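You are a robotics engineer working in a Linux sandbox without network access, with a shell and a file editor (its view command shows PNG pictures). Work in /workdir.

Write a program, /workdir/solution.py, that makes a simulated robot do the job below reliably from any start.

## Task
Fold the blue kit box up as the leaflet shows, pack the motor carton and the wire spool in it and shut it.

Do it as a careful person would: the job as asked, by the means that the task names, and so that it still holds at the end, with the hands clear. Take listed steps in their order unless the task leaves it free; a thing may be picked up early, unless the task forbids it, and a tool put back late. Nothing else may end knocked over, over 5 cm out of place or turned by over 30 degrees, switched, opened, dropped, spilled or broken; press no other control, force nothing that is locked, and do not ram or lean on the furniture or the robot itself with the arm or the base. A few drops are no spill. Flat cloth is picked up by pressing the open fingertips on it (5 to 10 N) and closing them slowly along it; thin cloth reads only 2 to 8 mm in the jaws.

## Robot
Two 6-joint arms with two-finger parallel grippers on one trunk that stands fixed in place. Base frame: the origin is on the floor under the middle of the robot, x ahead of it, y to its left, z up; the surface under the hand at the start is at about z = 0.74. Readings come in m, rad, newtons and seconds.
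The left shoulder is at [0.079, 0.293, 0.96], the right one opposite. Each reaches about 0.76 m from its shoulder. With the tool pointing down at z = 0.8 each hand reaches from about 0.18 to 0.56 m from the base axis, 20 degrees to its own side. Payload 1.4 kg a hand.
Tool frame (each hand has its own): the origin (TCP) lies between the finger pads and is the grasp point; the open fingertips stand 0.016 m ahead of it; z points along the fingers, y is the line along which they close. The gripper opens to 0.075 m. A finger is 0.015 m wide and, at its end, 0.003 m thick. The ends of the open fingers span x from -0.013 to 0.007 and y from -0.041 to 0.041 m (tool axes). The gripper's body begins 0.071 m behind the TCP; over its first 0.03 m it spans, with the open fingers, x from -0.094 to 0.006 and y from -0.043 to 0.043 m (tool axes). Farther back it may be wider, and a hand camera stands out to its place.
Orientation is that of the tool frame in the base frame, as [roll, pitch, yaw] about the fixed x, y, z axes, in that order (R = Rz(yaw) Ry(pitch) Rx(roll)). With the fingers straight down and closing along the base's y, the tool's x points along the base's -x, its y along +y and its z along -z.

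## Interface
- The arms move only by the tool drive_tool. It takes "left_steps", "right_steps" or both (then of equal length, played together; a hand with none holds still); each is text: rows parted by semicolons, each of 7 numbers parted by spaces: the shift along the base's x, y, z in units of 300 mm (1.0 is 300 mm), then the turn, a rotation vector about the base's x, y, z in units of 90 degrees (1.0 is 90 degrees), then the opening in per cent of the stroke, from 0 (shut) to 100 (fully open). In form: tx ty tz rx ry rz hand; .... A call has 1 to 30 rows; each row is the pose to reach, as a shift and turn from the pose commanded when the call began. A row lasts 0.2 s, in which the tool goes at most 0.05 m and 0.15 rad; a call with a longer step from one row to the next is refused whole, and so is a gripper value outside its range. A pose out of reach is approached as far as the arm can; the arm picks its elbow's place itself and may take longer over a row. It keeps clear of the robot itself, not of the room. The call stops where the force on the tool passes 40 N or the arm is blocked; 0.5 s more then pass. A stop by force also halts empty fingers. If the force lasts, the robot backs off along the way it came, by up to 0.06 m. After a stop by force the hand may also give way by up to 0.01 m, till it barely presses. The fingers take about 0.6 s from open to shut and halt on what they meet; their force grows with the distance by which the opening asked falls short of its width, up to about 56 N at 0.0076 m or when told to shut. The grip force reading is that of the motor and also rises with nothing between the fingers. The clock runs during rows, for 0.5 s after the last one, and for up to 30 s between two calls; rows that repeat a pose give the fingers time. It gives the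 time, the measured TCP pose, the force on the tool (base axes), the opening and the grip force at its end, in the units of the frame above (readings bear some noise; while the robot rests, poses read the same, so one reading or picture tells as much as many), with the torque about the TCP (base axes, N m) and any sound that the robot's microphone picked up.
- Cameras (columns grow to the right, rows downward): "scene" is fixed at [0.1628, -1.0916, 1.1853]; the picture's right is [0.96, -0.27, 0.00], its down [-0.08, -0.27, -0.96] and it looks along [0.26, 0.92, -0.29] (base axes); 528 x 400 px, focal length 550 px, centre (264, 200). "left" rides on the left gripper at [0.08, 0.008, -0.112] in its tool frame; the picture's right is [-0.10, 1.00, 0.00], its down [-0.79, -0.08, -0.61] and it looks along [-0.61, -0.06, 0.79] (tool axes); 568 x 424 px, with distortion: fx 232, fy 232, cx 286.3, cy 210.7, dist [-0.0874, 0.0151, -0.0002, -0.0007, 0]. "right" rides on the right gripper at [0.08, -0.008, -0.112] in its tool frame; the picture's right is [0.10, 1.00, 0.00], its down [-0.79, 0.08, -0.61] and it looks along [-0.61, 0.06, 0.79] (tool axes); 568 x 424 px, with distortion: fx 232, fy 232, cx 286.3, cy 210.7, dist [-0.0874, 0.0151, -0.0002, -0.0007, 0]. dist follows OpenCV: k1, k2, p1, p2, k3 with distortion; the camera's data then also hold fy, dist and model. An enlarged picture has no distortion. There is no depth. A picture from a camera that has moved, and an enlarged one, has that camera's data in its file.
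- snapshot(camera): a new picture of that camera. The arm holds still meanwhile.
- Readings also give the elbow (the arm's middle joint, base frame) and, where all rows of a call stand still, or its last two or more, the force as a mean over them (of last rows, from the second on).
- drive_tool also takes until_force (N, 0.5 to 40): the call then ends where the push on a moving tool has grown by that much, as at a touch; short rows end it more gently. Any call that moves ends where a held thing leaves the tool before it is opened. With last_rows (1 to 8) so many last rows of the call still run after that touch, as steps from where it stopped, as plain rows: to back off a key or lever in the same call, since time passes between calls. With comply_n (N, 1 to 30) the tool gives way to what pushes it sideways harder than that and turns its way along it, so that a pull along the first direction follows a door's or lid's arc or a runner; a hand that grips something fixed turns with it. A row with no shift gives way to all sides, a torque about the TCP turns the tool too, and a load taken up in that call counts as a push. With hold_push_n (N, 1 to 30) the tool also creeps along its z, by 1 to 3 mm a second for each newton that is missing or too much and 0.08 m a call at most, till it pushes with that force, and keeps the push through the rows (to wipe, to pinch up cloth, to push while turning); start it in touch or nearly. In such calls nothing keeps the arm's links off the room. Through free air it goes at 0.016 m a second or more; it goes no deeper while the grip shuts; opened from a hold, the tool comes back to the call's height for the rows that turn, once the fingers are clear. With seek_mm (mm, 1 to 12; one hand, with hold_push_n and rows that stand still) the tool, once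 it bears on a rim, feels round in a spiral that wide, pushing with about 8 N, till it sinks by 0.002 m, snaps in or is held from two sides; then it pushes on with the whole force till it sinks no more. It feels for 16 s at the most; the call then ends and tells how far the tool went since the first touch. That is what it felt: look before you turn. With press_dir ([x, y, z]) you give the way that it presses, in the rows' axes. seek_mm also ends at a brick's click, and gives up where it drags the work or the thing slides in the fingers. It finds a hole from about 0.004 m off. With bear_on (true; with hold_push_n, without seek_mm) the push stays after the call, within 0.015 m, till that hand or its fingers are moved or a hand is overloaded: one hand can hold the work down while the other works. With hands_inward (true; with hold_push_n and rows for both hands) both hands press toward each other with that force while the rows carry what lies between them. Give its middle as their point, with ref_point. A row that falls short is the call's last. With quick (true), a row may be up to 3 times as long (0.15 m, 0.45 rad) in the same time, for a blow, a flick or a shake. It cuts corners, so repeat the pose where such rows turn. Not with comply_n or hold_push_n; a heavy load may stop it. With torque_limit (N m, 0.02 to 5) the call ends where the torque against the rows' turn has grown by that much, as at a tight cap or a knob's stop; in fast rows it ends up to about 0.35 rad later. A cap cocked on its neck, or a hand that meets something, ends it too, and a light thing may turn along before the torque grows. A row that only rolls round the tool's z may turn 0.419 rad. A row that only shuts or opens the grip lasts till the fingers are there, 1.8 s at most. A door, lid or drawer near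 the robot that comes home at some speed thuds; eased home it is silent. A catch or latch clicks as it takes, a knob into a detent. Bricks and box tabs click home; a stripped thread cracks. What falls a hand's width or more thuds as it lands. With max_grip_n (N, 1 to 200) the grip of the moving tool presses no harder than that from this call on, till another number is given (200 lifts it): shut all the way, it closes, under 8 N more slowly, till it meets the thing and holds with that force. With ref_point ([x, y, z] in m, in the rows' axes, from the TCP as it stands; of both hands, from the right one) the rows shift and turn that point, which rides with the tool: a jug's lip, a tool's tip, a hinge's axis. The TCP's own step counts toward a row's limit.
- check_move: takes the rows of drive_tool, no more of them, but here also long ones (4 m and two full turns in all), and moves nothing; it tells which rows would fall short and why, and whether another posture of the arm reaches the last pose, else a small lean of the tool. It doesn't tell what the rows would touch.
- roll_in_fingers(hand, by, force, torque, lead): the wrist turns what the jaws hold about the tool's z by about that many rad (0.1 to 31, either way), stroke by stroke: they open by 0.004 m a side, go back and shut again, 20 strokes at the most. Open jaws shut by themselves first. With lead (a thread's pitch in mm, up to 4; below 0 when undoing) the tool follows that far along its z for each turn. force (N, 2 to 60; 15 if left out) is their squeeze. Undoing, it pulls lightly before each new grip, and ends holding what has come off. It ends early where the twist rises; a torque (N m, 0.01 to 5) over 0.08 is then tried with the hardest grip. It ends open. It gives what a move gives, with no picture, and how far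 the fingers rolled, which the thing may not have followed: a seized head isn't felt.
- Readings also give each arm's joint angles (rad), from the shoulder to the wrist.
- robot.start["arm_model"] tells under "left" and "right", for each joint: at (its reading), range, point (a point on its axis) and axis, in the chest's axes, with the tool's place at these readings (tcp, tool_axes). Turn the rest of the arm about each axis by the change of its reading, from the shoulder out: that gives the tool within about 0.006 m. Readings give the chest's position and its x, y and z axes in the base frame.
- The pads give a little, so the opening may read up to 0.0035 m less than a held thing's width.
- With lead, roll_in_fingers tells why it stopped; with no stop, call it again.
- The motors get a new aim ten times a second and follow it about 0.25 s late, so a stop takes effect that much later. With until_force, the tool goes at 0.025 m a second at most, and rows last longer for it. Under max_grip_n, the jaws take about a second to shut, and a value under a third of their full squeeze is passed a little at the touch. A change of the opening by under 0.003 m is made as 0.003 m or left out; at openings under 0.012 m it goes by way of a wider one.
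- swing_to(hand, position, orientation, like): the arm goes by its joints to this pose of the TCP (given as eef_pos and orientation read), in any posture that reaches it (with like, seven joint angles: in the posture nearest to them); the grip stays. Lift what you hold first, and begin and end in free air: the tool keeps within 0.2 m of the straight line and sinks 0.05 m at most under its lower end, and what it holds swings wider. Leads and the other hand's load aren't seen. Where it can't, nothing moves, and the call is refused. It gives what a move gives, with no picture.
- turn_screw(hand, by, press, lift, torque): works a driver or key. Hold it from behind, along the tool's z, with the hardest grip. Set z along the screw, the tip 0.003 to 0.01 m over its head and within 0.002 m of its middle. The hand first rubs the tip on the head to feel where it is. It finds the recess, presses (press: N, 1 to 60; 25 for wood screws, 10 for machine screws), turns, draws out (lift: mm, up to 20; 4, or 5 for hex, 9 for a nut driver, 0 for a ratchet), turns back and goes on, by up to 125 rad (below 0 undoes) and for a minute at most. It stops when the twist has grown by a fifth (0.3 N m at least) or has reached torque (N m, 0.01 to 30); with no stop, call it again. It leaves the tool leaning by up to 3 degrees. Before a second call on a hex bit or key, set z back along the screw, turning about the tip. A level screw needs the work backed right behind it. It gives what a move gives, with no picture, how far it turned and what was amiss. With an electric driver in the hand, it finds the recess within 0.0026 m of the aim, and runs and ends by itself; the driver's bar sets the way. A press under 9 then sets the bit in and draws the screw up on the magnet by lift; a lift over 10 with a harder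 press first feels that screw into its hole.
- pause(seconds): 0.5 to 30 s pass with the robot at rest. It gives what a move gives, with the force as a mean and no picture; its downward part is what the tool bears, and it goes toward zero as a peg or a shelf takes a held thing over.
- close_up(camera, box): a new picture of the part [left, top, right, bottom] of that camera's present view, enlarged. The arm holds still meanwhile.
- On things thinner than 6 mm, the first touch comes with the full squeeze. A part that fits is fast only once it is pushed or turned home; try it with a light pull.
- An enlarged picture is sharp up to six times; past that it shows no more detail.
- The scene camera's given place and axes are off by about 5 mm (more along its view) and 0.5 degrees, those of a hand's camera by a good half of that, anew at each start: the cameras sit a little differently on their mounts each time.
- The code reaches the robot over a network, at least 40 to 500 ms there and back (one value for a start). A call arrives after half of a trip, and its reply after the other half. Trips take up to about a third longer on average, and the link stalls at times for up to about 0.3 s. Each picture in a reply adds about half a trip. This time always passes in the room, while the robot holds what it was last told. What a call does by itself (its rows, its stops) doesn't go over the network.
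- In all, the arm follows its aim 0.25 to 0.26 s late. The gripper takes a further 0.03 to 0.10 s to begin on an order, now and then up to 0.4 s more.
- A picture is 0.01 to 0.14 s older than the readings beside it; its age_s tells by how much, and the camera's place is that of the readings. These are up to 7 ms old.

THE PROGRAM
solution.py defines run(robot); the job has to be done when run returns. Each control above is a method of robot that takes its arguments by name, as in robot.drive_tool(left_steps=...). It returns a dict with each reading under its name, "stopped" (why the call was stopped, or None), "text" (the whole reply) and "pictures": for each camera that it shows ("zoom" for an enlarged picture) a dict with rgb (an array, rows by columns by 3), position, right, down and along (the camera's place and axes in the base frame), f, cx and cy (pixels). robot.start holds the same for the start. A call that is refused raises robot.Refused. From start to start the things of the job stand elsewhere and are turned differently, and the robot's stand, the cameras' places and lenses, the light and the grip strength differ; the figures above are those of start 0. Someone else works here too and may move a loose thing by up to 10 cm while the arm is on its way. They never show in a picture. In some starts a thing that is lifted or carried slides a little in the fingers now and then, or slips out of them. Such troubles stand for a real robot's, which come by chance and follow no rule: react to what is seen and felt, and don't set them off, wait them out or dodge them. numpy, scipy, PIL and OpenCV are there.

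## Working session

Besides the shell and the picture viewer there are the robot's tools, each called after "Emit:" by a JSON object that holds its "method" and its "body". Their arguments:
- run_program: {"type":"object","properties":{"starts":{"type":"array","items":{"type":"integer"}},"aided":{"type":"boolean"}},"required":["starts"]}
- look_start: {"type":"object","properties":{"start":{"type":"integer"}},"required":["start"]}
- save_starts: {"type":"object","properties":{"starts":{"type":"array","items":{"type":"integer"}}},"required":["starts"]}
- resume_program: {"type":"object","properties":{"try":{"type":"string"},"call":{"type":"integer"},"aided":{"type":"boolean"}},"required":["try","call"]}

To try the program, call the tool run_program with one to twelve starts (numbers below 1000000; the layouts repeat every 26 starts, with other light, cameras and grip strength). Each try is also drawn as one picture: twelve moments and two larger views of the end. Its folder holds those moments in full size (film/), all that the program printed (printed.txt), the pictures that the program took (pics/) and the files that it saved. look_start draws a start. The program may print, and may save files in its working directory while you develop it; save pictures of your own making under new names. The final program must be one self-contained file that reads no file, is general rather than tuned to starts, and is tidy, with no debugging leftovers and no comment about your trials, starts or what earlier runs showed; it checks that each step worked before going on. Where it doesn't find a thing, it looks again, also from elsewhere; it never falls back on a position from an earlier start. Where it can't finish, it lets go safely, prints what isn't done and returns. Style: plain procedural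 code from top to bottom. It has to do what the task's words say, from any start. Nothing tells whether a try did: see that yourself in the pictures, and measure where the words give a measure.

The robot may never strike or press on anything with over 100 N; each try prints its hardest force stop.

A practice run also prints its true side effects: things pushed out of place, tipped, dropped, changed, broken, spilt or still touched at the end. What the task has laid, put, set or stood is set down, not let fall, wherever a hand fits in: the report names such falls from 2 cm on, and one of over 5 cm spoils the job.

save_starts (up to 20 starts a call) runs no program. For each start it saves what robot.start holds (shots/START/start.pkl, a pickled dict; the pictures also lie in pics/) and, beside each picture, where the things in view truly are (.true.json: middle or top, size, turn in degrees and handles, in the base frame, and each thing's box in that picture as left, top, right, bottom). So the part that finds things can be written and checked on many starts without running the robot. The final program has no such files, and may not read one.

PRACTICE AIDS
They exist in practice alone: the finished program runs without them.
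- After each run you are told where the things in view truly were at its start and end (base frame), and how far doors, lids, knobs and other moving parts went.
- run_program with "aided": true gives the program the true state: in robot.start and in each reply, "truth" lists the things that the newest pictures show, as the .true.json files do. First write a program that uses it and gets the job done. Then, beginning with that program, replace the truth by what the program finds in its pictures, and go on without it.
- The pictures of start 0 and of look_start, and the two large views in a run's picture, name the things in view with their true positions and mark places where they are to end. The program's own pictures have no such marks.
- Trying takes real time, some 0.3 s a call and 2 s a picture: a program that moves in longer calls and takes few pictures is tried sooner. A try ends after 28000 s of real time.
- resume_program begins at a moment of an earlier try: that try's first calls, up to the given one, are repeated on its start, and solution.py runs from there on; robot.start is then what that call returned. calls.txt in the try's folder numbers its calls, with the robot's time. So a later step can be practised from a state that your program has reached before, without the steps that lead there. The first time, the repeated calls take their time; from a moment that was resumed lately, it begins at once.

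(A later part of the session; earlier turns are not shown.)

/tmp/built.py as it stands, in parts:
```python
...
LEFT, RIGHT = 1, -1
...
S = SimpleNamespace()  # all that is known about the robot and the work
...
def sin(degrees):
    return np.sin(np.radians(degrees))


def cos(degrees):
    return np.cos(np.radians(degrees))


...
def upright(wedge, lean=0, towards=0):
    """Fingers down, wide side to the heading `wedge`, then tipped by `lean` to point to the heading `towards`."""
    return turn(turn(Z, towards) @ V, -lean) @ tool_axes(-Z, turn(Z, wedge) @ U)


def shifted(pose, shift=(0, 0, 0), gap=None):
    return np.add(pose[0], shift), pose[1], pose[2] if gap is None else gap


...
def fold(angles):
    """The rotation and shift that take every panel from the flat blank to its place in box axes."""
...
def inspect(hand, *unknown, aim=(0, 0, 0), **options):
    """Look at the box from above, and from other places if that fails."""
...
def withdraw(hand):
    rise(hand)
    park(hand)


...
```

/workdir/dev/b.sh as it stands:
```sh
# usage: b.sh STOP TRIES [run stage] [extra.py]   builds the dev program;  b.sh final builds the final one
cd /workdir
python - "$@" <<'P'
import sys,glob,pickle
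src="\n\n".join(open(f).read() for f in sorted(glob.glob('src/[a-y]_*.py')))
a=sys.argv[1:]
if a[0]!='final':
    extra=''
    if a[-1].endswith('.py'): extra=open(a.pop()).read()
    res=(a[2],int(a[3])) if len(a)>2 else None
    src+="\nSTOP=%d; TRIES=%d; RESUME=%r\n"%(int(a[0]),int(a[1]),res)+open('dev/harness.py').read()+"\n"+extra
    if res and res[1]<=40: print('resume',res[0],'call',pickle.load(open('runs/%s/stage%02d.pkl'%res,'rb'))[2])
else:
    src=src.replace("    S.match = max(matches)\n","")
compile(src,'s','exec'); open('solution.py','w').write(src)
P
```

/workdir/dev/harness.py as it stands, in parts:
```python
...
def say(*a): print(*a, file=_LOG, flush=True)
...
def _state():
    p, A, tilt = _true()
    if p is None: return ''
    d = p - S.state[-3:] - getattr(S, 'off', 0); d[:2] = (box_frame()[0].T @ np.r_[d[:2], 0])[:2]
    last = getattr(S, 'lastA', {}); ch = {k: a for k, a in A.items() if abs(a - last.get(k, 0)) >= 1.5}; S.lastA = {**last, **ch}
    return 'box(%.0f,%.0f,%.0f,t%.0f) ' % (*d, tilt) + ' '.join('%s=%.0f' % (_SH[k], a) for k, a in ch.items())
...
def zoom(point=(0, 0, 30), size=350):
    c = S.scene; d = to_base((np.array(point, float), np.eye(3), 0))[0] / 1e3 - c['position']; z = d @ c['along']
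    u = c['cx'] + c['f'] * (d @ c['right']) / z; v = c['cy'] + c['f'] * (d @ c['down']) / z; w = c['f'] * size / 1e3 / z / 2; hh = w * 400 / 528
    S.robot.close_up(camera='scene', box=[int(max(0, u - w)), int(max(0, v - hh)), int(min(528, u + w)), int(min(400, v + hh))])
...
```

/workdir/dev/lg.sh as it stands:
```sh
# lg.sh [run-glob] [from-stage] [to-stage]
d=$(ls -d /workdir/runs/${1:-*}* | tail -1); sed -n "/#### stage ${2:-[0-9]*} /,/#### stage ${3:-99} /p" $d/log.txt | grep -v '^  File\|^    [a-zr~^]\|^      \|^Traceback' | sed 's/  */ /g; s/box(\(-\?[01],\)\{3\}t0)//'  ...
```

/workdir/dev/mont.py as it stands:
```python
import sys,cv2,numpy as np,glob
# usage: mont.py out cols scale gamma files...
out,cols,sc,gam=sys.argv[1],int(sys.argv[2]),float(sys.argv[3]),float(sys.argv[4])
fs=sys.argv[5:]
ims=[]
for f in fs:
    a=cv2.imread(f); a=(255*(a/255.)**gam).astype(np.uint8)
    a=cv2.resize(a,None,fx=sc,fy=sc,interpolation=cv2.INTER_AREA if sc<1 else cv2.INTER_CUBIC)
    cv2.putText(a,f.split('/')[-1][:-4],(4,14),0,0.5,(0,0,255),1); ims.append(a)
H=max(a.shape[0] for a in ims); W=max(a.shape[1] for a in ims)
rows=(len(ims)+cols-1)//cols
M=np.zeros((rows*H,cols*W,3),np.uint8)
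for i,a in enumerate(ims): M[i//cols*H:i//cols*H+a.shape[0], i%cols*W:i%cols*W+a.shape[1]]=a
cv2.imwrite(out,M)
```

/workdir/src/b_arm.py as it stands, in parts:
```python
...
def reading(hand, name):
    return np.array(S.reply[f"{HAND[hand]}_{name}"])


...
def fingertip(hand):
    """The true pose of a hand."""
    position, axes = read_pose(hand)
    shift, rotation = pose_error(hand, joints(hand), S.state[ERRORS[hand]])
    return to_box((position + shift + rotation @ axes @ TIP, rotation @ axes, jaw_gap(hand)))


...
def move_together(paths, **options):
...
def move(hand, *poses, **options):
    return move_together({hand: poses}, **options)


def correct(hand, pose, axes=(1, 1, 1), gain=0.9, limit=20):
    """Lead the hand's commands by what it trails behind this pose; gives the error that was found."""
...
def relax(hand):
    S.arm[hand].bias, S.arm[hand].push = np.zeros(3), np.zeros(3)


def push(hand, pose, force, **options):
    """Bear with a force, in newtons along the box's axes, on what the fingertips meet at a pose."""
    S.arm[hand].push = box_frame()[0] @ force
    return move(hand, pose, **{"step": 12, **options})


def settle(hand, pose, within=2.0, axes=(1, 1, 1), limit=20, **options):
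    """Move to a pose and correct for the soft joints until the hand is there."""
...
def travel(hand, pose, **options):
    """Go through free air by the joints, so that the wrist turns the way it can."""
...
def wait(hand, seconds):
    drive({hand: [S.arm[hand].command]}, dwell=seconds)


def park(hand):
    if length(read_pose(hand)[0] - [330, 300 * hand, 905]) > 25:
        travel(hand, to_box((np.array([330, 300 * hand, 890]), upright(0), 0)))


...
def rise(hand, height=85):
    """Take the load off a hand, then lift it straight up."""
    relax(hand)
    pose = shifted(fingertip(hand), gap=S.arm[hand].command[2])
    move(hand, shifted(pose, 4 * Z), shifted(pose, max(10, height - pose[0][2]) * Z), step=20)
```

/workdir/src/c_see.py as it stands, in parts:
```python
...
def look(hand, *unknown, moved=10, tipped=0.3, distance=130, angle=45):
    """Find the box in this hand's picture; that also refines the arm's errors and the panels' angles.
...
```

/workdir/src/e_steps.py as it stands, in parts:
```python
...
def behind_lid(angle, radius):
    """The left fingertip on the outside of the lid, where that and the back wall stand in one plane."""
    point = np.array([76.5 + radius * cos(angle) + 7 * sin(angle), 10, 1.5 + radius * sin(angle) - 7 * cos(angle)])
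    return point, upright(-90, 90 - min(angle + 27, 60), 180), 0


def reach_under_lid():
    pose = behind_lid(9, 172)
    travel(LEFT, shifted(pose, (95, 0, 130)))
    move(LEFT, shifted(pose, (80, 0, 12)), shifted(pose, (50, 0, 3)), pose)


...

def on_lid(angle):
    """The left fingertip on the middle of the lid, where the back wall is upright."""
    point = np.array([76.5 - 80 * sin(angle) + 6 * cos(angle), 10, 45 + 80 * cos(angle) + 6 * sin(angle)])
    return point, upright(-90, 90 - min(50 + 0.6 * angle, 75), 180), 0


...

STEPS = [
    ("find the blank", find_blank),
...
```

```bash
cd /workdir && for r in 054 055 056 057; do echo == $r; tail -22 runs/${r}_start14/log.txt | cut -c1-260; done
```

```text
== 054
  l cmd 236 10 -5 is 263.2 16.6 0.6 F 8 3 11 g0 box(-1,0,y108,t0) inner=104 front=90 top=77 fearL=90 flap=93 wingL=83 sideL=89 sideR=88 wingR=83 bearL=93 bearR=89 
==> flap pressed 609.3 box(-1,0,y108,t0) inner=104 front=90 top=77 fearL=90 flap=93 wingL=83 sideL=89 sideR=88 wingR=83 bearL=93 bearR=89
  l cmd 290 10 80 is 292.9 11.9 76.3 F -1 0 -2 g0 box(-1,0,y108,t0) inner=104 front=90 top=77 fearL=90 flap=64 lid=4 wingL=83 sideL=89 sideR=88 wingR=83 bearL=93 bearR=89 
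==> flap 611.9 box(-1,0,y108,t0) inner=104 front=90 top=77 fearL=90 flap=64 lid=4 wingL=83 sideL=89 sideR=88 wingR=83 bearL=93 bearR=89
  l cmd 350 -9 150 is 349.9 -3.8 145.4 F -0 0 -2 g0 box(-1,0,y108,t0) inner=104 front=90 top=77 fearL=90 flap=64 lid=4 wingL=83 sideL=89 sideR=88 wingR=83 bearL=93 bearR=89 back=5 
  r cmd -72 8 12 is -73.1 8.3 13.1 F -0 -4 1 g8 box(-1,0,y108,t0) inner=104 front=90 top=77 fearL=90 flap=64 lid=4 wingL=83 sideL=89 sideR=88 wingR=83 bearL=93 bearR=89 back=5 
  r cmd -72 8 12 is -73.2 9.5 11.0 F -0 0 1 g30 box(-1,0,y108,t0) inner=103 front=90 top=75 fearL=90 flap=64 lid=4 wingL=83 sideL=89 sideR=88 wingR=83 bearL=93 bearR=89 back=5 
  r cmd -72 8 102 is -73.5 10.7 95.2 F 0 -2 -1 g30 box(-1,0,y108,t0) inner=103 front=90 top=75 fearL=90 flap=64 lid=4 wingL=83 sideL=89 sideR=88 wingR=83 bearL=93 bearR=89 back=5 
  r cmd -182 164 150 is -185.6 162.7 144.1 F -0 0 -1 g0 box(-1,0,y108,t0) inner=103 front=90 top=75 fearL=90 flap=64 lid=4 wingL=83 sideL=89 sideR=88 wingR=83 bearL=93 bearR=89 back=5 
  l cmd 490 382 5 is 488.7 385.7 8.8 F -1 -1 0 g75 box(430,-57,y108,t0) inner=103 front=90 top=75 fearL=90 flap=64 lid=4 wingL=83 sideL=89 sideR=88 wingR=83 bearL=93 bearR=89 back=5 
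  l cmd 490 382 5 is 487.2 384.3 5.4 F -1 -1 -1 g44 box(430,-57,y108,t0) inner=103 front=90 top=75 fearL=90 flap=64 lid=4 wingL=83 sideL=89 sideR=88 wingR=83 bearL=93 bearR=89 back=5 
  l cmd 392 -54 7 is 391.2 -52.2 10.2 F 2 -1 3 g44 box(430,-57,y108,t0) inner=103 front=90 top=75 fearL=90 flap=64 lid=4 wingL=83 sideL=89 sideR=88 wingR=83 bearL=93 bearR=89 back=5 
  l cmd 392 -54 7 is 391.2 -51.7 8.6 F 0 0 0 g64 box(430,-57,y108,t0) inner=103 front=90 top=75 fearL=90 flap=64 lid=4 wingL=83 sideL=89 sideR=88 wingR=83 bearL=93 bearR=89 back=5 
  l cmd 392 -54 100 is 391.3 -51.0 95.3 F 5 -4 -0 g64 box(430,-57,y108,t0) inner=103 front=90 top=75 fearL=90 flap=64 lid=4 wingL=83 sideL=89 sideR=88 wingR=83 bearL=93 bearR=89 back=5 
  l cmd 351 -9 150 is 354.5 -9.4 148.1 F -1 -1 -1 g0 box(0,0,y108,t0) inner=103 front=90 top=75 fearL=90 flap=64 lid=4 wingL=83 sideL=89 sideR=88 wingR=83 bearL=93 bearR=89 back=5 
  r cmd 488 -361 5 is 490.9 -365.1 4.5 F 0 0 2 g75 box(430,-57,y108,t0) inner=103 front=90 top=75 fearL=90 flap=64 lid=4 wingL=83 sideL=89 sideR=88 wingR=83 bearL=93 bearR=89 back=5 
  r cmd 488 -361 5 is 489.2 -364.3 1.7 F 0 -0 0 g46 box(430,-57,y108,t0) inner=103 front=90 top=75 fearL=90 flap=64 lid=4 wingL=83 sideL=89 sideR=88 wingR=83 bearL=93 bearR=89 back=5 
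  r cmd 463 -46 7 is 463.4 -48.2 4.8 F -0 -1 2 g46 box(430,-57,y108,t0) inner=103 front=90 top=75 fearL=90 flap=64 lid=4 wingL=83 sideL=89 sideR=88 wingR=83 bearL=93 bearR=89 back=5 
  r cmd 463 -46 7 is 464.2 -47.7 6.1 F 1 2 1 g63 box(430,-56,y108,t0) inner=103 front=90 top=75 fearL=90 flap=64 lid=4 wingL=83 sideL=89 sideR=88 wingR=83 bearL=93 bearR=89 back=5 
  r cmd 463 -46 100 is 462.2 -50.7 91.3 F -6 -3 -2 g63 box(430,-56,y108,t0) inner=103 front=90 top=75 fearL=90 flap=64 lid=4 wingL=83 sideL=89 sideR=88 wingR=83 bearL=93 bearR=89 back=5 
  r cmd -182 164 150 is -186.6 161.9 144.9 F -2 -5 0 g0 box(0,0,y108,t0) inner=103 front=90 top=75 fearL=90 flap=64 lid=4 wingL=83 sideL=89 sideR=88 wingR=83 bearL=93 bearR=89 back=5 
==>  656.7 box(0,0,y108,t0) inner=103 front=90 top=75 fearL=90 flap=64 lid=4 wingL=83 sideL=89 sideR=88 wingR=83 bearL=93 bearR=89 back=5
== 055
  l cmd 336 10 138 is 337.5 12.6 135.8 F -2 0 0 g0 box(0,-2,y109,t0) flap=77 fearL=90 lid=6 wingR=83 wingL=83 top=75 front=90 inner=103 sideL=89 back=14 bearL=93 bearR=88 sideR=88 
  l cmd 247 10 21 is 250.4 13.0 21.6 F -1 2 2 g0 box(0,-2,y109,t0) flap=77 fearL=90 lid=6 wingR=83 wingL=83 top=75 front=90 inner=103 sideL=89 back=14 bearL=93 bearR=88 sideR=88 
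  l cmd 229 10 81 is 233.3 13.5 78.8 F 1 -0 -1 g0 box(0,-2,y109,t0) flap=77 fearL=90 lid=6 wingR=83 wingL=83 top=75 front=90 inner=103 sideL=89 back=25 bearL=93 bearR=88 sideR=88 
==>  687.9 box(0,-2,y109,t0) flap=77 fearL=90 lid=6 wingR=83 wingL=83 top=75 front=90 inner=103 sideL=89 back=25 bearL=93 bearR=88 sideR=88
  l cmd 192 10 129 is 199.6 11.7 122.4 F 2 2 -1 g0 box(-5,-3,y108,t0) flap=77 fearL=90 lid=9 wingR=83 wingL=83 top=75 front=90 inner=103 sideL=89 back=39 bearL=93 bearR=88 sideR=88 
==>  689.8 box(-5,-3,y108,t0) flap=77 fearL=90 lid=9 wingR=83 wingL=83 top=75 front=90 inner=103 sideL=89 back=39 bearL=93 bearR=88 sideR=88
  l cmd 141 10 159 is 146.9 10.0 157.0 F 2 3 -2 g0 box(-10,-4,y108,t0) flap=77 fearL=90 lid=11 wingR=83 wingL=83 top=75 front=90 inner=103 sideL=89 back=55 bearL=93 bearR=88 sideR=88 
==>  691.3 box(-10,-4,y108,t0) flap=77 fearL=90 lid=11 wingR=83 wingL=83 top=75 front=90 inner=103 sideL=89 back=55 bearL=93 bearR=88 sideR=88
  l cmd 97 10 150 is 104.5 12.8 149.4 F 2 1 1 g0 box(-10,-4,y108,t0) flap=77 fearL=90 lid=14 wingR=83 wingL=83 top=75 front=90 inner=103 sideL=89 back=67 bearL=93 bearR=88 sideR=88 
==>  692.8 box(-10,-4,y108,t0) flap=77 fearL=90 lid=14 wingR=83 wingL=83 top=75 front=90 inner=103 sideL=89 back=67 bearL=93 bearR=88 sideR=88
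  l cmd 79 10 132 is 86.7 11.8 131.6 F 4 4 -0 g0 box(-10,-4,y108,t0) flap=77 fearL=90 lid=14 wingR=83 wingL=83 top=75 front=90 inner=103 sideL=89 back=72 bearL=93 bearR=88 sideR=88 
==>  694.2 box(-10,-4,y108,t0) flap=77 fearL=90 lid=14 wingR=83 wingL=83 top=75 front=90 inner=103 sideL=89 back=72 bearL=93 bearR=88 sideR=88
  l cmd 67 10 125 is 73.0 10.0 125.7 F 1 0 0 g0 box(-10,-4,y108,t0) flap=77 fearL=90 lid=14 wingR=83 wingL=83 top=75 front=90 inner=103 sideL=89 back=79 bearL=93 bearR=88 sideR=88 
==>  695.6 box(-10,-4,y108,t0) flap=77 fearL=90 lid=14 wingR=83 wingL=83 top=75 front=90 inner=103 sideL=89 back=79 bearL=93 bearR=88 sideR=88
  l cmd 43 10 120 is 49.5 9.9 120.3 F 1 -1 0 g0 box(-10,-4,y108,t0) flap=77 fearL=90 lid=14 wingR=83 wingL=83 top=75 front=90 inner=103 sideL=89 back=90 bearL=93 bearR=88 sideR=88 
==>  697.1 box(-10,-4,y108,t0) flap=77 fearL=90 lid=14 wingR=83 wingL=83 top=75 front=90 inner=103 sideL=89 back=90 bearL=93 bearR=88 sideR=88
  l cmd 22 10 110 is 31.5 9.6 111.7 F 4 3 0 g0 box(-10,-4,y108,t0) flap=77 fearL=90 lid=28 wingR=83 wingL=83 top=75 front=90 inner=103 sideL=89 back=91 bearL=93 bearR=90 sideR=88 
==>  698.7 box(-10,-4,y108,t0) flap=77 fearL=90 lid=28 wingR=83 wingL=83 top=75 front=90 inner=103 sideL=89 back=91 bearL=93 bearR=90 sideR=88
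  l cmd 3 10 96 is 11.4 9.7 96.8 F 6 4 0 g0 box(-11,-4,y108,t0) flap=77 fearL=90 lid=47 wingR=83 wingL=84 top=75 front=90 inner=103 sideL=89 back=91 bearL=93 bearR=91 sideR=88 
==>  700.0 box(-11,-4,y108,t0) flap=77 fearL=90 lid=47 wingR=83 wingL=84 top=75 front=90 inner=103 sideL=89 back=91 bearL=93 bearR=91 sideR=88
  l cmd -6 10 84 is 2.3 9.9 85.0 F 7 4 1 g0 box(-11,-4,y108,t0) flap=77 fearL=90 lid=58 wingR=86 wingL=86 top=75 front=90 inner=103 sideL=89 back=91 bearL=93 bearR=91 sideR=88 
==>  701.3 box(-11,-4,y108,t0) flap=77 fearL=90 lid=58 wingR=86 wingL=86 top=75 front=90 inner=103 sideL=89 back=91 bearL=93 bearR=91 sideR=88
== 056
  r cmd -58 7 78 is -65.6 8.9 68.5 F -3 -2 -1 g0 box(-7,-3,y111,t0) front=90 inner=103 lid=64 top=75 fearL=90 fearR=90 flap=102 wingL=87 back=91 wingR=86 bearL=93 sideL=89 
==>  712.7 box(-7,-3,y111,t0) front=90 inner=103 lid=64 top=75 fearL=90 fearR=90 flap=102 wingL=87 back=91 wingR=86 bearL=93 sideL=89
  l cmd -10 7 63 is -1.8 9.5 75.2 F 1 0 3 g0 box(-8,-5,y111,t0) front=90 inner=103 lid=66 top=75 fearL=90 fearR=90 flap=102 wingL=87 back=91 wingR=86 bearL=93 sideL=89 
  r cmd -59 8 69 is -68.1 7.8 61.9 F -1 -2 -0 g0 box(-8,-5,y111,t0) front=90 inner=103 lid=66 top=75 fearL=90 fearR=90 flap=102 wingL=87 back=91 wingR=86 bearL=93 sideL=89 
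==>  714.1 box(-8,-5,y111,t0) front=90 inner=103 lid=66 top=75 fearL=90 fearR=90 flap=102 wingL=87 back=91 wingR=86 bearL=93 sideL=89
  l cmd -12 7 54 is -4.4 9.3 68.1 F 4 1 5 g0 box(-8,-5,y111,t0) front=90 inner=103 lid=72 top=75 fearL=90 fearR=90 flap=103 wingL=87 back=91 wingR=86 bearL=93 sideL=89 
  r cmd -60 9 58 is -69.0 7.8 48.4 F -2 -5 -2 g0 box(-8,-5,y111,t0) front=90 inner=103 lid=72 top=75 fearL=90 fearR=90 flap=103 wingL=87 back=91 wingR=86 bearL=93 sideL=89 
==>  715.4 box(-9,-4,y111,t0) front=90 inner=103 lid=72 top=75 fearL=90 fearR=90 flap=103 wingL=87 back=91 wingR=86 bearL=93 sideL=89
  r cmd -120 10 70 is -122.6 10.9 64.5 F 4 8 0 g0 box(-12,-5,y111,t0) front=90 inner=103 lid=72 top=75 fearL=90 fearR=90 flap=79 wingL=87 back=91 wingR=86 bearL=93 sideL=89 
  l cmd -11 8 57 is -9.1 7.5 66.6 F -6 -3 1 g0 box(-12,-5,y111,t0) front=90 inner=103 lid=74 top=75 fearL=90 fearR=90 flap=79 wingL=87 back=91 wingR=86 bearL=93 sideL=89 
[]
  l cmd -12 8 48 is -10.2 7.1 60.3 F -1 -1 3 g0 box(-12,-5,y111,t0) front=90 inner=103 lid=79 top=75 fearL=90 fearR=90 flap=70 wingL=87 back=91 wingR=87 bearL=93 sideL=89 
[]
  l cmd -11 8 37 is -10.9 6.3 54.6 F -5 -4 5 g0 box(-12,-5,y111,t0) front=90 inner=103 lid=83 top=75 fearL=90 fearR=90 flap=55 wingL=87 back=91 wingR=87 bearL=93 sideL=89 
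[]
  l cmd -9 8 26 is -11.3 7.2 50.9 F 1 -1 8 g0 box(-12,-5,y111,t0) front=90 inner=103 lid=85 top=75 fearL=90 fearR=90 flap=41 wingL=87 back=91 wingR=87 bearL=93 sideL=89 
[]
==> pressed 725.2 box(-12,-5,y111,t0) front=90 inner=103 lid=85 top=75 fearL=90 fearR=90 flap=40 wingL=87 back=91 wingR=87 bearL=93 sideL=89
REACH left [ -1.4386  10.     175.985 ] 0.025 [0.65 1.07 0.43 1.43 1.4  1.02]
  l cmd -1 10 176 is 2.3 13.3 164.5 F 1 -0 -0 g0 box(-14,-5,y111,t0) front=90 inner=104 lid=50 top=75 fearL=90 fearR=90 flap=63 wingL=83 back=91 wingR=83 bearL=89 sideL=89 sideR=89 ['left hand out of reach, approached as far as the arm can: row 6 (row 6: joint
==> free 727.6 box(-14,-5,y111,t0) front=90 inner=104 lid=50 top=75 fearL=90 fearR=90 flap=63 wingL=83 back=91 wingR=83 bearL=89 sideL=89 sideR=89
==> later 727.6 box(-14,-5,y111,t0) front=90 inner=104 lid=50 top=75 fearL=90 fearR=90 flap=63 wingL=83 back=91 wingR=83 bearL=89 sideL=89 sideR=89
== 057
{'left': (-2, 0, -10), 'right': (0, 0, 6)} [array([ 2., 13., 67.]), array([-61.,  15.,  48.])] [array([8., 4., 5.]), array([-2.,  1., -3.])] box(-3,0,y111,t0) top=75 lid=72 flap=107 inner=103 front=90 fearL=90 wingL=87 back=91 sideL=89 wingR=86 bearL=93 bearR=
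==>  717.7 box(-3,0,y111,t0) top=75 lid=72 flap=107 inner=103 front=90 fearL=90 wingL=87 back=91 sideL=89 wingR=86 bearL=93 bearR=90
{'left': (0, 0, -10), 'right': (0, 0, 4)} [array([-8., 12., 65.]), array([-61.,  15.,  47.])] [array([ 1., -1.,  8.]), array([-2.,  0., -3.])] box(-12,-1,y110,t0) top=75 lid=74 flap=122 inner=103 front=90 fearL=90 wingL=87 back=91 sideL=89 wingR=86 bearL=93 be
==>  719.2 box(-12,-1,y110,t0) top=75 lid=74 flap=122 inner=103 front=90 fearL=90 wingL=87 back=91 sideL=89 wingR=86 bearL=93 bearR=90 sideR=88
{'right': (-25, 0, 15)} [array([-78.,  17.,  78.])] [array([2., 3., 0.])] box(-12,-1,y110,t0) top=75 lid=75 flap=96 inner=103 front=90 fearL=90 wingL=87 back=91 sideL=89 wingR=87 bearL=93 bearR=90 sideR=88 []
{'right': (-30, 0, 30)} [array([-107.,   13.,  110.])] [array([ 1.,  2., -0.])] box(-12,-1,y110,t0) top=75 lid=78 flap=96 inner=103 front=90 fearL=90 wingL=87 back=91 sideL=89 wingR=87 bearL=93 bearR=90 sideR=88 []
==>  723.1 box(-12,-1,y110,t0) top=75 lid=78 flap=96 inner=103 front=90 fearL=90 wingL=87 back=91 sideL=89 wingR=87 bearL=93 bearR=90 sideR=88
{'left': (0, 0, -10)} [array([-11.,  12.,  44.])] [array([3., 1., 4.])] box(-12,-1,y110,t0) top=75 lid=91 flap=90 inner=103 front=90 fearL=90 wingL=87 back=91 sideL=89 wingR=87 bearL=93 bearR=90 sideR=89 []
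{'left': (0, 0, -10)} [array([-11.,  12.,  42.])] [array([ 1., -1.,  8.])] box(-12,-1,y110,t0) top=75 lid=92 flap=88 inner=103 front=90 fearL=90 wingL=88 back=91 sideL=90 wingR=88 bearL=93 bearR=90 sideR=89 []
{'left': (0, 0, -10)} [array([-11.,  12.,  41.])] [array([ 1., -1., 11.])] box(-12,-1,y110,t0) top=75 lid=92 flap=88 inner=103 front=90 fearL=90 wingL=88 back=91 sideL=90 wingR=88 bearL=93 bearR=90 sideR=89 []
{'left': (0, 0, -10)} [array([-12.,  12.,  41.])] [array([ 3., -0., 12.])] box(-13,-0,y110,t0) top=75 lid=92 flap=88 inner=103 front=90 fearL=90 wingL=88 back=91 sideL=90 wingR=88 bearL=93 bearR=90 sideR=89 []
==> pressed 731.0 box(-13,-0,y110,t0) top=75 lid=92 flap=88 inner=103 front=90 fearL=90 wingL=88 back=91 sideL=90 wingR=88 bearL=93 bearR=90 sideR=89
{'left': (8, 0, 55)} [array([ 1., 14., 44.])] [array([-2., -0.,  0.])] box(-11,-0,y110,t0) top=75 lid=93 flap=88 inner=104 front=90 fearL=90 wingL=88 back=90 sideL=90 wingR=88 bearL=92 bearR=90 sideR=89 []
{'left': (0, 0, 60)} [array([  6.,  15., 102.])] [array([-2., -1., -0.])] box(-11,-0,y110,t0) top=75 lid=93 flap=88 inner=104 front=90 fearL=90 wingL=88 back=90 sideL=90 wingR=88 bearL=92 bearR=90 sideR=89 []
==> free 735.9 box(-11,-0,y110,t0) top=75 lid=93 flap=88 inner=104 front=90 fearL=90 wingL=88 back=90 sideL=90 wingR=88 bearL=92 bearR=90 sideR=89
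==> later 757.0 box(-11,-0,y110,t0) top=75 lid=93 flap=88 inner=104 front=90 fearL=90 wingL=88 back=90 sideL=90 wingR=88 bearL=92 bearR=90 sideR=89
```

```bash
cd /workdir && cat > dev/x4.py <<'E'
def exp():
    relax(LEFT)
    pose = on_lid(92)
    for f in (4, 7, 10):
        push(LEFT, pose, (0, 0, -f), dwell=1); zoom((0, 0, 30), 300)
    wait(LEFT, 2)
    rise(LEFT); zoom((0, 0, 30), 300)
    park(LEFT)
    S.robot.pause(seconds=20); zoom((0, 0, 30), 300)
    S.angles.update(lid=90, flap=88)
    inspect(RIGHT, "lid")
    park(RIGHT)
    return True
E
sh dev/b.sh 25 1 079_start14 538 dev/x4.py
```

```text
(no output)
```

Emit:
{"method": "resume_program", "body": {"try": "079_start14", "call": 538, "aided": true}}

```text
start 14: the program ran to its end; ended at 967 s after 15 calls; force stops 0; side effects: none; picture: runs/080_start14/film.png
truly, at the start (base frame, m): blue kit box middle [0.386, -0.01, 0.741], turned -99.0 degrees; motor carton middle [0.458, 0.267, 0.754], turned 42.0 degrees; blue kit box inside top [0.388, -0.01, 0.743], turned -99.0 degrees; wire spool middle [0.478, -0.206, 0.753], turned -111.0 degrees; blue kit box left front ear middle [0.304, 0.112, 0.741], turned to -0.0 degrees (shut 90.0, open 0.0); blue kit box left side middle [0.403, 0.097, 0.741], turned to 0.0 degrees (shut 90.0, open 0.0); blue kit box left back ear middle [0.499, 0.081, 0.741], turned to 0.0 degrees (shut 90.0, open 0.0); blue kit box front wall middle [0.289, 0.005, 0.741], turned to -0.0 degrees (shut 90.0, open 0.0); blue kit box wall top middle [0.264, 0.009, 0.741], turned to -0.0 degrees (shut 90.0, open 0.0); blue kit box inner wall middle [0.24, 0.013, 0.741], turned to -0.0 degrees (shut 90.0, open 0.0); blue kit box back wall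 middle [0.483, -0.026, 0.741], turned to -0.0 degrees (shut 90.0, open 0.0); blue kit box left lid wing middle [0.593, 0.056, 0.741], turned to 0.0 degrees (shut 90.0, open 0.0); blue kit box right front ear middle [0.27, -0.101, 0.741], turned to -0.0 degrees (shut 90.0, open 0.0); blue kit box right side middle [0.369, -0.117, 0.741], turned to 0.0 degrees (shut 90.0, open 0.0); blue kit box lid middle [0.575, -0.04, 0.741], turned to 0.0 degrees (shut 90.0, open 0.0); blue kit box right back ear middle [0.465, -0.132, 0.741], turned to 0.0 degrees (shut 90.0, open 0.0)
truly, at the end (base frame, m): blue kit box middle [0.434, -0.066, 0.741], turned 13.0 degrees; motor carton middle [0.399, -0.063, 0.757], turned 13.0 degrees; blue kit box inside top [0.434, -0.064, 0.743], turned 13.0 degrees; wire spool middle [0.472, -0.058, 0.756], turned -113.0 degrees; blue kit box wall top middle [0.45, -0.137, 0.785], turned to 74.8 degrees (shut 90.0, open 0.0); blue kit box front wall middle [0.451, -0.14, 0.763], turned to 89.6 degrees (shut 90.0, open 0.0); blue kit box inner wall middle [0.449, -0.134, 0.765], turned to 103.9 degrees (shut 90.0, open 0.0); blue kit box left side middle [0.349, -0.085, 0.763], turned to 89.4 degrees (shut 90.0, open 0.0); blue kit box lid middle [0.412, 0.03, 0.846], turned to 43.7 degrees (shut 90.0, open 0.0); blue kit box left lid wing middle [0.334, -0.005, 0.848], turned to 84.6 degrees (shut 90.0, open 0.0); blue kit box lid flap middle [0.417, 0.008, 0.919], turned to 79.5 degrees (shut 90.0, open 0.0); blue kit box right lid wing middle [0.497, 0.032, 0.848], turned to 84.5 degrees (shut 90.0, open 0.0); blue kit box back wall middle [0.414, 0.022, 0.758], turned to 50.9 degrees (shut 90.0, open 0.0); blue kit box left back ear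 middle [0.357, -0.009, 0.763], turned to 91.7 degrees (shut 90.0, open 0.0); blue kit box right back ear middle [0.478, 0.02, 0.763], turned to 89.2 degrees (shut 90.0, open 0.0); blue kit box right side middle [0.518, -0.046, 0.763], turned to 89.5 degrees (shut 90.0, open 0.0)
truly, parts that move: blue kit box left front ear turns from 90 (shut) to 0 (open) degrees: -0 at the start, -0 to 89.7 on the way, 89.6 at the end; blue kit box left side turns from 90 (shut) to 0 (open) degrees: 0 at the start, 0 to 89.5 on the way, 89.4 at the end; blue kit box left back ear turns from 90 (shut) to 0 (open) degrees: 0 at the start, 0 to 95.4 on the way, 91.7 at the end; blue kit box front wall turns from 90 (shut) to 0 (open) degrees: -0 at the start, -0 to 90.2 on the way, 89.6 at the end; blue kit box wall top turns from 90 (shut) to 0 (open) degrees: -0 at the start, -0 to 79 on the way, 74.8 at the end; blue kit box inner wall turns from 90 (shut) to 0 (open) degrees: -0 at the start, -0 to 104.3 on the way, 103.9 at the end; blue kit box back wall turns from 90 (shut) to 0 (open) degrees: -0 at the start, -0 to 90.7 on the way, 50.9 at the end; blue kit box left lid wing turns from 90 (shut) to 0 (open) degrees: 0 at the start, 0 to 87.2 on the way, 84.6 at the end
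end 25 calls 553 retries []
```

```bash
cd /workdir && sh dev/lg.sh; ls $(ls -d runs/* | tail -1)/pics
```

```text
#### stage 24 exp call 538 time 924.9 real 0
 539 l -4 10 48 > 2 8 64 F4,1,9 g0 box(-1,-2,0,t0) lid=75 
 541 l -4 10 48 > 2 7 63 F2,-1,12 g0 box(-2,-2,0,t0) 
 543 l -4 10 48 > 3 8 62 F2,-0,16 g0 box(-2,-2,0,t0) 
 546 l 3 8 85 > 5 11 78 F4,4,-1 g0  lid=67 flap=80 bk=89 beR=90 
 548 l travel 378 18 150 > 375 15 150 box(-2,-2,0,t0) lid=44 wL=85 wR=84 beL=92 
 551 r travel -68 83 106 > -69 81 106 box(-2,-2,0,t0) bk=51 
LOOK 552 r 125/0.60 23/0.12? ok [436.3 -64.9 102.8] err [ 1.8 0.6 -0.5] lid 84/44 flap 88/80 top 80/75 bk 98/51 in 99/104 cpu1.1
 553 r travel -206 156 150 > -202 158 148 box(-0,2,0,t0) 
#### end 25 call 553 time 967.2 real 18
605_zoom.json
605_zoom.png
607_zoom.json
607_zoom.png
609_zoom.json
609_zoom.png
613_zoom.json
613_zoom.png
616_zoom.json
616_zoom.png
618_right.json
618_right.png
```

```bash
cd /workdir && d=runs/080_start14; python dev/mont.py /tmp/m.png 3 1 0.8 $d/pics/60[579]_zoom.png $d/pics/61[36]_zoom.png $d/pics/618_right.png; tail -22 runs/079_start14/calls.txt | cut -c1-150; tail -18 $d/calls.txt | cut -c1-150
```

```text
523 907.5 s drive_tool
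524 908.5 s drive_tool
525 909.5 s drive_tool
526 910.4 s drive_tool
527 911.4 s drive_tool
528 912.6 s drive_tool
529 913.7 s drive_tool
530 914.9 s drive_tool
531 916.1 s drive_tool
532 918.9 s drive_tool
533 919.9 s drive_tool
534 921.0 s drive_tool
535 922.0 s drive_tool
536 923.0 s drive_tool
537 923.9 s drive_tool
538 924.9 s drive_tool
539 928.9 s drive_tool
540 930.2 s drive_tool
541 933.4 s drive_tool
542 935.4 s drive_tool
543 935.6 s snapshot
544 938.7 s drive_tool
536 923.0 s drive_tool
537 923.9 s drive_tool
538 924.9 s drive_tool
539 927.1 s drive_tool
540 927.3 s close_up
541 929.6 s drive_tool
542 929.9 s close_up
543 932.1 s drive_tool
544 932.4 s close_up
545 935.5 s drive_tool
546 937.2 s drive_tool
547 937.5 s close_up
548 940.9 s drive_tool
549 961.6 s pause
550 961.9 s close_up
551 964.0 s drive_tool
552 964.2 s snapshot
553 967.2 s drive_tool
```

View /tmp/m.png

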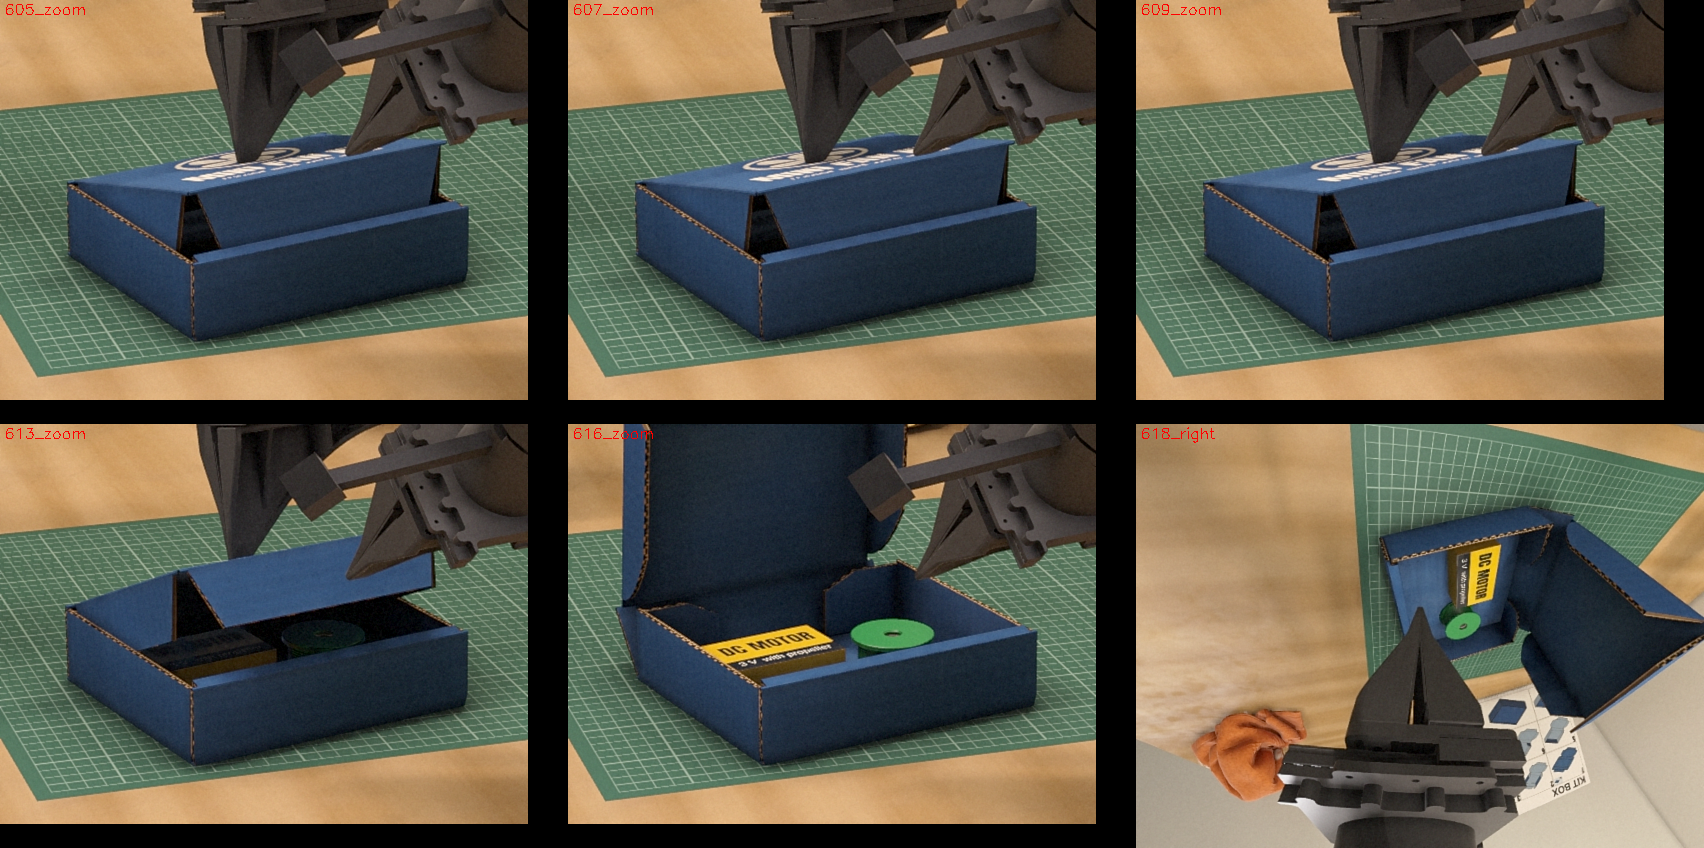

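```bash
cd /workdir && cat > dev/x4.py <<'E'
def exp():
    S.lastA = {}; say(_state(), fingertip(LEFT)[0], reading(LEFT, 'force')); zoom((0, 0, 30), 300)
    wait(LEFT, 0.4); say(_state(), fingertip(LEFT)[0], reading(LEFT, 'force'))
    return True
E
sh dev/b.sh 25 1 079_start14 538 dev/x4.py
```

```text
(no output)
```

Emit:
{"method": "resume_program", "body": {"try": "079_start14", "call": 538, "aided": true}}

```text
start 14: the program ran to its end; ended at 927 s after 2 calls; force stops 0; side effects: kit box lid is still touched; picture: runs/081_start14/film.png
truly, at the start (base frame, m): blue kit box middle [0.386, -0.01, 0.741], turned -99.0 degrees; motor carton middle [0.458, 0.267, 0.754], turned 42.0 degrees; blue kit box inside top [0.388, -0.01, 0.743], turned -99.0 degrees; wire spool middle [0.478, -0.206, 0.753], turned -111.0 degrees; blue kit box left front ear middle [0.304, 0.112, 0.741], turned to -0.0 degrees (shut 90.0, open 0.0); blue kit box left side middle [0.403, 0.097, 0.741], turned to 0.0 degrees (shut 90.0, open 0.0); blue kit box left back ear middle [0.499, 0.081, 0.741], turned to 0.0 degrees (shut 90.0, open 0.0); blue kit box front wall middle [0.289, 0.005, 0.741], turned to -0.0 degrees (shut 90.0, open 0.0); blue kit box wall top middle [0.264, 0.009, 0.741], turned to -0.0 degrees (shut 90.0, open 0.0); blue kit box inner wall middle [0.24, 0.013, 0.741], turned to -0.0 degrees (shut 90.0, open 0.0); blue kit box back wall middle [0.483, -0.026, 0.741], turned to -0.0 degrees (shut 90.0, open 0.0); blue kit box left lid wing middle [0.593, 0.056, 0.741], turned to 0.0 degrees (shut 90.0, open 0.0); blue kit box right front ear middle [0.27, -0.101, 0.741], turned to -0.0 degrees (shut 90.0, open 0.0); blue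 kit box right side middle [0.369, -0.117, 0.741], turned to 0.0 degrees (shut 90.0, open 0.0); blue kit box lid middle [0.575, -0.04, 0.741], turned to 0.0 degrees (shut 90.0, open 0.0); blue kit box right back ear middle [0.465, -0.132, 0.741], turned to 0.0 degrees (shut 90.0, open 0.0)
truly, at the end (base frame, m): blue kit box middle [0.434, -0.065, 0.741], turned 13.0 degrees; motor carton middle [0.399, -0.064, 0.757], turned 14.0 degrees; blue kit box lid middle [0.432, -0.059, 0.802], turned to 75.0 degrees (shut 90.0, open 0.0); blue kit box lid flap middle [0.448, -0.129, 0.803], turned to 93.4 degrees (shut 90.0, open 0.0); blue kit box left lid wing middle [0.353, -0.084, 0.787], turned to 87.2 degrees (shut 90.0, open 0.0); blue kit box wall top middle [0.45, -0.137, 0.785], turned to 74.8 degrees (shut 90.0, open 0.0); blue kit box back wall middle [0.416, 0.009, 0.763], turned to 90.6 degrees (shut 90.0, open 0.0); blue kit box inner wall middle [0.449, -0.133, 0.765], turned to 103.9 degrees (shut 90.0, open 0.0); blue kit box right lid wing middle [0.514, -0.047, 0.787], turned to 87.2 degrees (shut 90.0, open 0.0); blue kit box left side middle [0.349, -0.085, 0.763], turned to 89.4 degrees (shut 90.0, open 0.0); blue kit box left back ear middle [0.357, -0.01, 0.763], turned to 95.2 degrees (shut 90.0, open 0.0); blue kit box front wall middle [0.451, -0.14, 0.763], turned to 89.5 degrees (shut 90.0, open 0.0); blue kit box right side middle [0.518, -0.046, 0.763], turned to 89.5 degrees (shut 90.0, open 0.0); blue kit box left front ear middle [0.392, -0.15, 0.763], turned to 89.6 degrees (shut 90.0, open 0.0); orange t-shirt middle [0.738, -0.401, 0.772], its own corners (two of the hem, then the upper outer ends) [[0.659, -0.406, 0.741], [0.731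, -0.397, 0.741], [0.787, -0.499, 0.741], [0.683, -0.324, 0.741]], the middle of its top edge [0.822, -0.423, 0.745], 20% lying open
truly, parts that move: blue kit box left front ear turns from 90 (shut) to 0 (open) degrees: -0 at the start, -0 to 89.6 on the way, 89.6 at the end; blue kit box left side turns from 90 (shut) to 0 (open) degrees: 0 at the start, 0 to 89.5 on the way, 89.4 at the end; blue kit box left back ear turns from 90 (shut) to 0 (open) degrees: 0 at the start, 0 to 95.2 on the way, 95.2 at the end; blue kit box front wall turns from 90 (shut) to 0 (open) degrees: -0 at the start, -0 to 89.5 on the way, 89.5 at the end; blue kit box wall top turns from 90 (shut) to 0 (open) degrees: -0 at the start, -0 to 74.8 on the way, 74.8 at the end; blue kit box inner wall turns from 90 (shut) to 0 (open) degrees: -0 at the start, -0 to 103.9 on the way, 103.9 at the end; blue kit box back wall turns from 90 (shut) to 0 (open) degrees: -0 at the start, -0 to 90.6 on the way, 90.6 at the end; blue kit box left lid wing turns from 90 (shut) to 0 (open) degrees: 0 at the start, 0 to 87.2 on the way, 87.2 at the end
end 25 calls 540 retries []
```

```bash
cd /workdir && sh dev/lg.sh; ls $(ls -d runs/* | tail -1)/pics
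```

```text
#### stage 24 exp call 538 time 924.9 real 0
box(-1,-2,0,t0) lid=75 flap=93 wL=87 top=75 bk=91 in=104 sL=90 beL=95 fr=90 feL=90 [ 1.1 8.2 64.4] [-0.9 2.5 6.9]
box(-1,-2,0,t0) wR=87 sR=90 [ 0.9 8.1 64.4] [-1.2 2.8 6.8]
#### end 25 call 540 time 926.6 real 2
605_zoom.json
605_zoom.png
```

```bash
cd /workdir && python - <<'E'
s=open('src/e_steps.py').read()
a=s.index('def on_lid(angle):'); b=s.index('STEPS = [')
new='''def on_lid(angle, clear=1.5):
    """The left fingertip on the middle of the lid, where the back wall is upright."""
    point = np.array([76.5 - 80 * sin(angle) + clear * cos(angle), 10, 45 + 80 * cos(angle) + clear * sin(angle)])
    return point, upright(-90, 90 - min(50 + 0.6 * angle, 75), 180), 0


def on_flap(lid, flap):
    """The right fingertip on the outside of the lid's flap, and always clear of the front wall."""
    rotation, shift = fold({**S.angles, "back": 90, "lid": lid, "flap": flap})["flap"]
    return rotation @ [np.interp(lid, [74, 81], [283, 277]), 10, -4] + shift, upright(-90, 45, 0), 0


def lid_angle():
    """How far the lid is down, going by the left fingertip on it."""
    u, _, z = fingertip(LEFT)[0]
    return np.degrees(np.arctan2(76.5 - u, z - 46))


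def tuck_flap():
    """Bend the flap inward with the right fingertip, and lower the lid until the flap is behind the front wall."""
    for flap in (70, 90, 108):
        settle(RIGHT, on_flap(lid_angle(), flap), 3, limit=30, step=10)
    for _ in range(9):
        angle = min(lid_angle() + 4, 81)
        poses = {LEFT: [on_lid(angle)], RIGHT: [on_flap(angle, 110)]}
        move_together(poses, step=6)
        if lid_angle() > 79.5:
            break
        correct(LEFT, poses[LEFT][0], (0, 0, 1), limit=45)
        correct(RIGHT, poses[RIGHT][0], gain=0.6, limit=30)
    relax(RIGHT)
    away = fingertip(RIGHT)
    move(RIGHT, shifted(away, (-15, 0, 8), 0), shifted(away, (-55, 0, 60), 0), step=10)


def shut_lid():
    """Push the lid over with the left hand, while the right one stops the box and then tucks the flap in."""
    inspect(RIGHT, "back")
    stop = np.array([-85, 10, 6]), upright(-90, 25, 0), 0
    travel(RIGHT, shifted(stop, (-15, 0, 80)))
    move(RIGHT, shifted(stop, (-8, 0, 8)))
    settle(RIGHT, stop)
    reach_under_lid()
    move(LEFT, *(behind_lid(*pair) for pair in ((30, 172), (50, 172), (70, 170), (85, 150), (92, 130))), step=20)
    move(LEFT, *(shifted(on_lid(angle, 6), -angle / 6 * U) for angle in (10, 25, 40, 55, 65)), step=15)
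    move(RIGHT, shifted(stop, (-20, 0, 14)), (np.array([-115, 10, 70]), upright(-90, 45, 0), 0))
    settle(LEFT, on_lid(64), 2.5, (0.3, 0, 1), 30)
    S.angles.update({"back": 90, "lid": lid_angle(), "left wing": 86, "right wing": 86})
    look(RIGHT, tipped=1)
    tuck_flap()
    push(LEFT, on_lid(88), (-1, 0, -3), step=4)
    zoom((0, 0, 30), 300)
    relax(LEFT)
    push(LEFT, on_lid(92), (-2, 0, -10), dwell=5)
    zoom((0, 0, 30), 300)
    withdraw(LEFT)
    zoom((0, 0, 30), 300)
    S.angles.update(lid=90, flap=88)
    inspect(RIGHT, "lid")
    park(RIGHT)
    zoom((0, 0, 30), 300)
    return S.angles["lid"] > 85


'''
open('src/e_steps.py','w').write(s[:a]+new+s[b:])
E
sh dev/b.sh 25 1 079_start14 24
```

```text
resume 079_start14 call 505
```

Emit:
{"method": "resume_program", "body": {"try": "079_start14", "call": 505, "aided": true}}

```text
start 14: the program ran to its end; ended at 938 s after 38 calls; force stops 0; side effects: none; picture: runs/082_start14/film.png
truly, at the start (base frame, m): blue kit box middle [0.386, -0.01, 0.741], turned -99.0 degrees; motor carton middle [0.458, 0.267, 0.754], turned 42.0 degrees; blue kit box inside top [0.388, -0.01, 0.743], turned -99.0 degrees; wire spool middle [0.478, -0.206, 0.753], turned -111.0 degrees; blue kit box left front ear middle [0.304, 0.112, 0.741], turned to -0.0 degrees (shut 90.0, open 0.0); blue kit box left side middle [0.403, 0.097, 0.741], turned to 0.0 degrees (shut 90.0, open 0.0); blue kit box left back ear middle [0.499, 0.081, 0.741], turned to 0.0 degrees (shut 90.0, open 0.0); blue kit box front wall middle [0.289, 0.005, 0.741], turned to -0.0 degrees (shut 90.0, open 0.0); blue kit box wall top middle [0.264, 0.009, 0.741], turned to -0.0 degrees (shut 90.0, open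 0.0); blue kit box inner wall middle [0.24, 0.013, 0.741], turned to -0.0 degrees (shut 90.0, open 0.0); blue kit box back wall middle [0.483, -0.026, 0.741], turned to -0.0 degrees (shut 90.0, open 0.0); blue kit box left lid wing middle [0.593, 0.056, 0.741], turned to 0.0 degrees (shut 90.0, open 0.0); blue kit box right front ear middle [0.27, -0.101, 0.741], turned to -0.0 degrees (shut 90.0, open 0.0); blue kit box right side middle [0.369, -0.117, 0.741], turned to 0.0 degrees (shut 90.0, open 0.0); blue kit box lid middle [0.575, -0.04, 0.741], turned to 0.0 degrees (shut 90.0, open 0.0); blue kit box right back ear middle [0.465, -0.132, 0.741], turned to 0.0 degrees (shut 90.0, open 0.0)
truly, at the end (base frame, m): blue kit box middle [0.433, -0.065, 0.741], turned 13.0 degrees; motor carton middle [0.4, -0.063, 0.757], turned 13.0 degrees; blue kit box inside top [0.432, -0.063, 0.743], turned 13.0 degrees; wire spool middle [0.469, -0.057, 0.756], turned -122.0 degrees; blue kit box wall top middle [0.449, -0.137, 0.785], turned to 74.5 degrees (shut 90.0, open 0.0); blue kit box front wall middle [0.449, -0.14, 0.763], turned to 89.6 degrees (shut 90.0, open 0.0); blue kit box inner wall middle [0.448, -0.133, 0.765], turned to 104.2 degrees (shut 90.0, open 0.0); blue kit box lid flap middle [0.447, -0.129, 0.761], turned to 85.7 degrees (shut 90.0, open 0.0); blue kit box left side middle [0.348, -0.084, 0.763], turned to 89.6 degrees (shut 90.0, open 0.0); blue kit box left lid wing middle [0.351, -0.079, 0.765], turned to 87.5 degrees (shut 90.0, open 0.0); blue kit box lid middle [0.431, -0.059, 0.781], turned to 94.2 degrees (shut 90.0, open 0.0); blue kit box left back ear middle [0.356, -0.008, 0.763], turned to 90.4 degrees (shut 90.0, open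 0.0); blue kit box back wall middle [0.416, 0.01, 0.763], turned to 88.5 degrees (shut 90.0, open 0.0); blue kit box right lid wing middle [0.512, -0.043, 0.765], turned to 87.5 degrees (shut 90.0, open 0.0); blue kit box right side middle [0.517, -0.046, 0.763], turned to 89.6 degrees (shut 90.0, open 0.0); blue kit box right back ear middle [0.477, 0.02, 0.763], turned to 90.2 degrees (shut 90.0, open 0.0)
truly, parts that move: blue kit box left front ear turns from 90 (shut) to 0 (open) degrees: -0 at the start, -0 to 89.7 on the way, 89.6 at the end; blue kit box left side turns from 90 (shut) to 0 (open) degrees: 0 at the start, 0 to 89.6 on the way, 89.6 at the end; blue kit box left back ear turns from 90 (shut) to 0 (open) degrees: 0 at the start, 0 to 95.4 on the way, 90.4 at the end; blue kit box front wall turns from 90 (shut) to 0 (open) degrees: -0 at the start, -0 to 90.3 on the way, 89.6 at the end; blue kit box wall top turns from 90 (shut) to 0 (open) degrees: -0 at the start, -0 to 79 on the way, 74.5 at the end; blue kit box inner wall turns from 90 (shut) to 0 (open) degrees: -0 at the start, -0 to 104.4 on the way, 104.2 at the end; blue kit box back wall turns from 90 (shut) to 0 (open) degrees: -0 at the start, -0 to 90.7 on the way, 88.5 at the end; blue kit box left lid wing turns from 90 (shut) to 0 (open) degrees: 0 at the start, 0 to 87.5 on the way, 87.5 at the end
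end 25 calls 543 retries []
```

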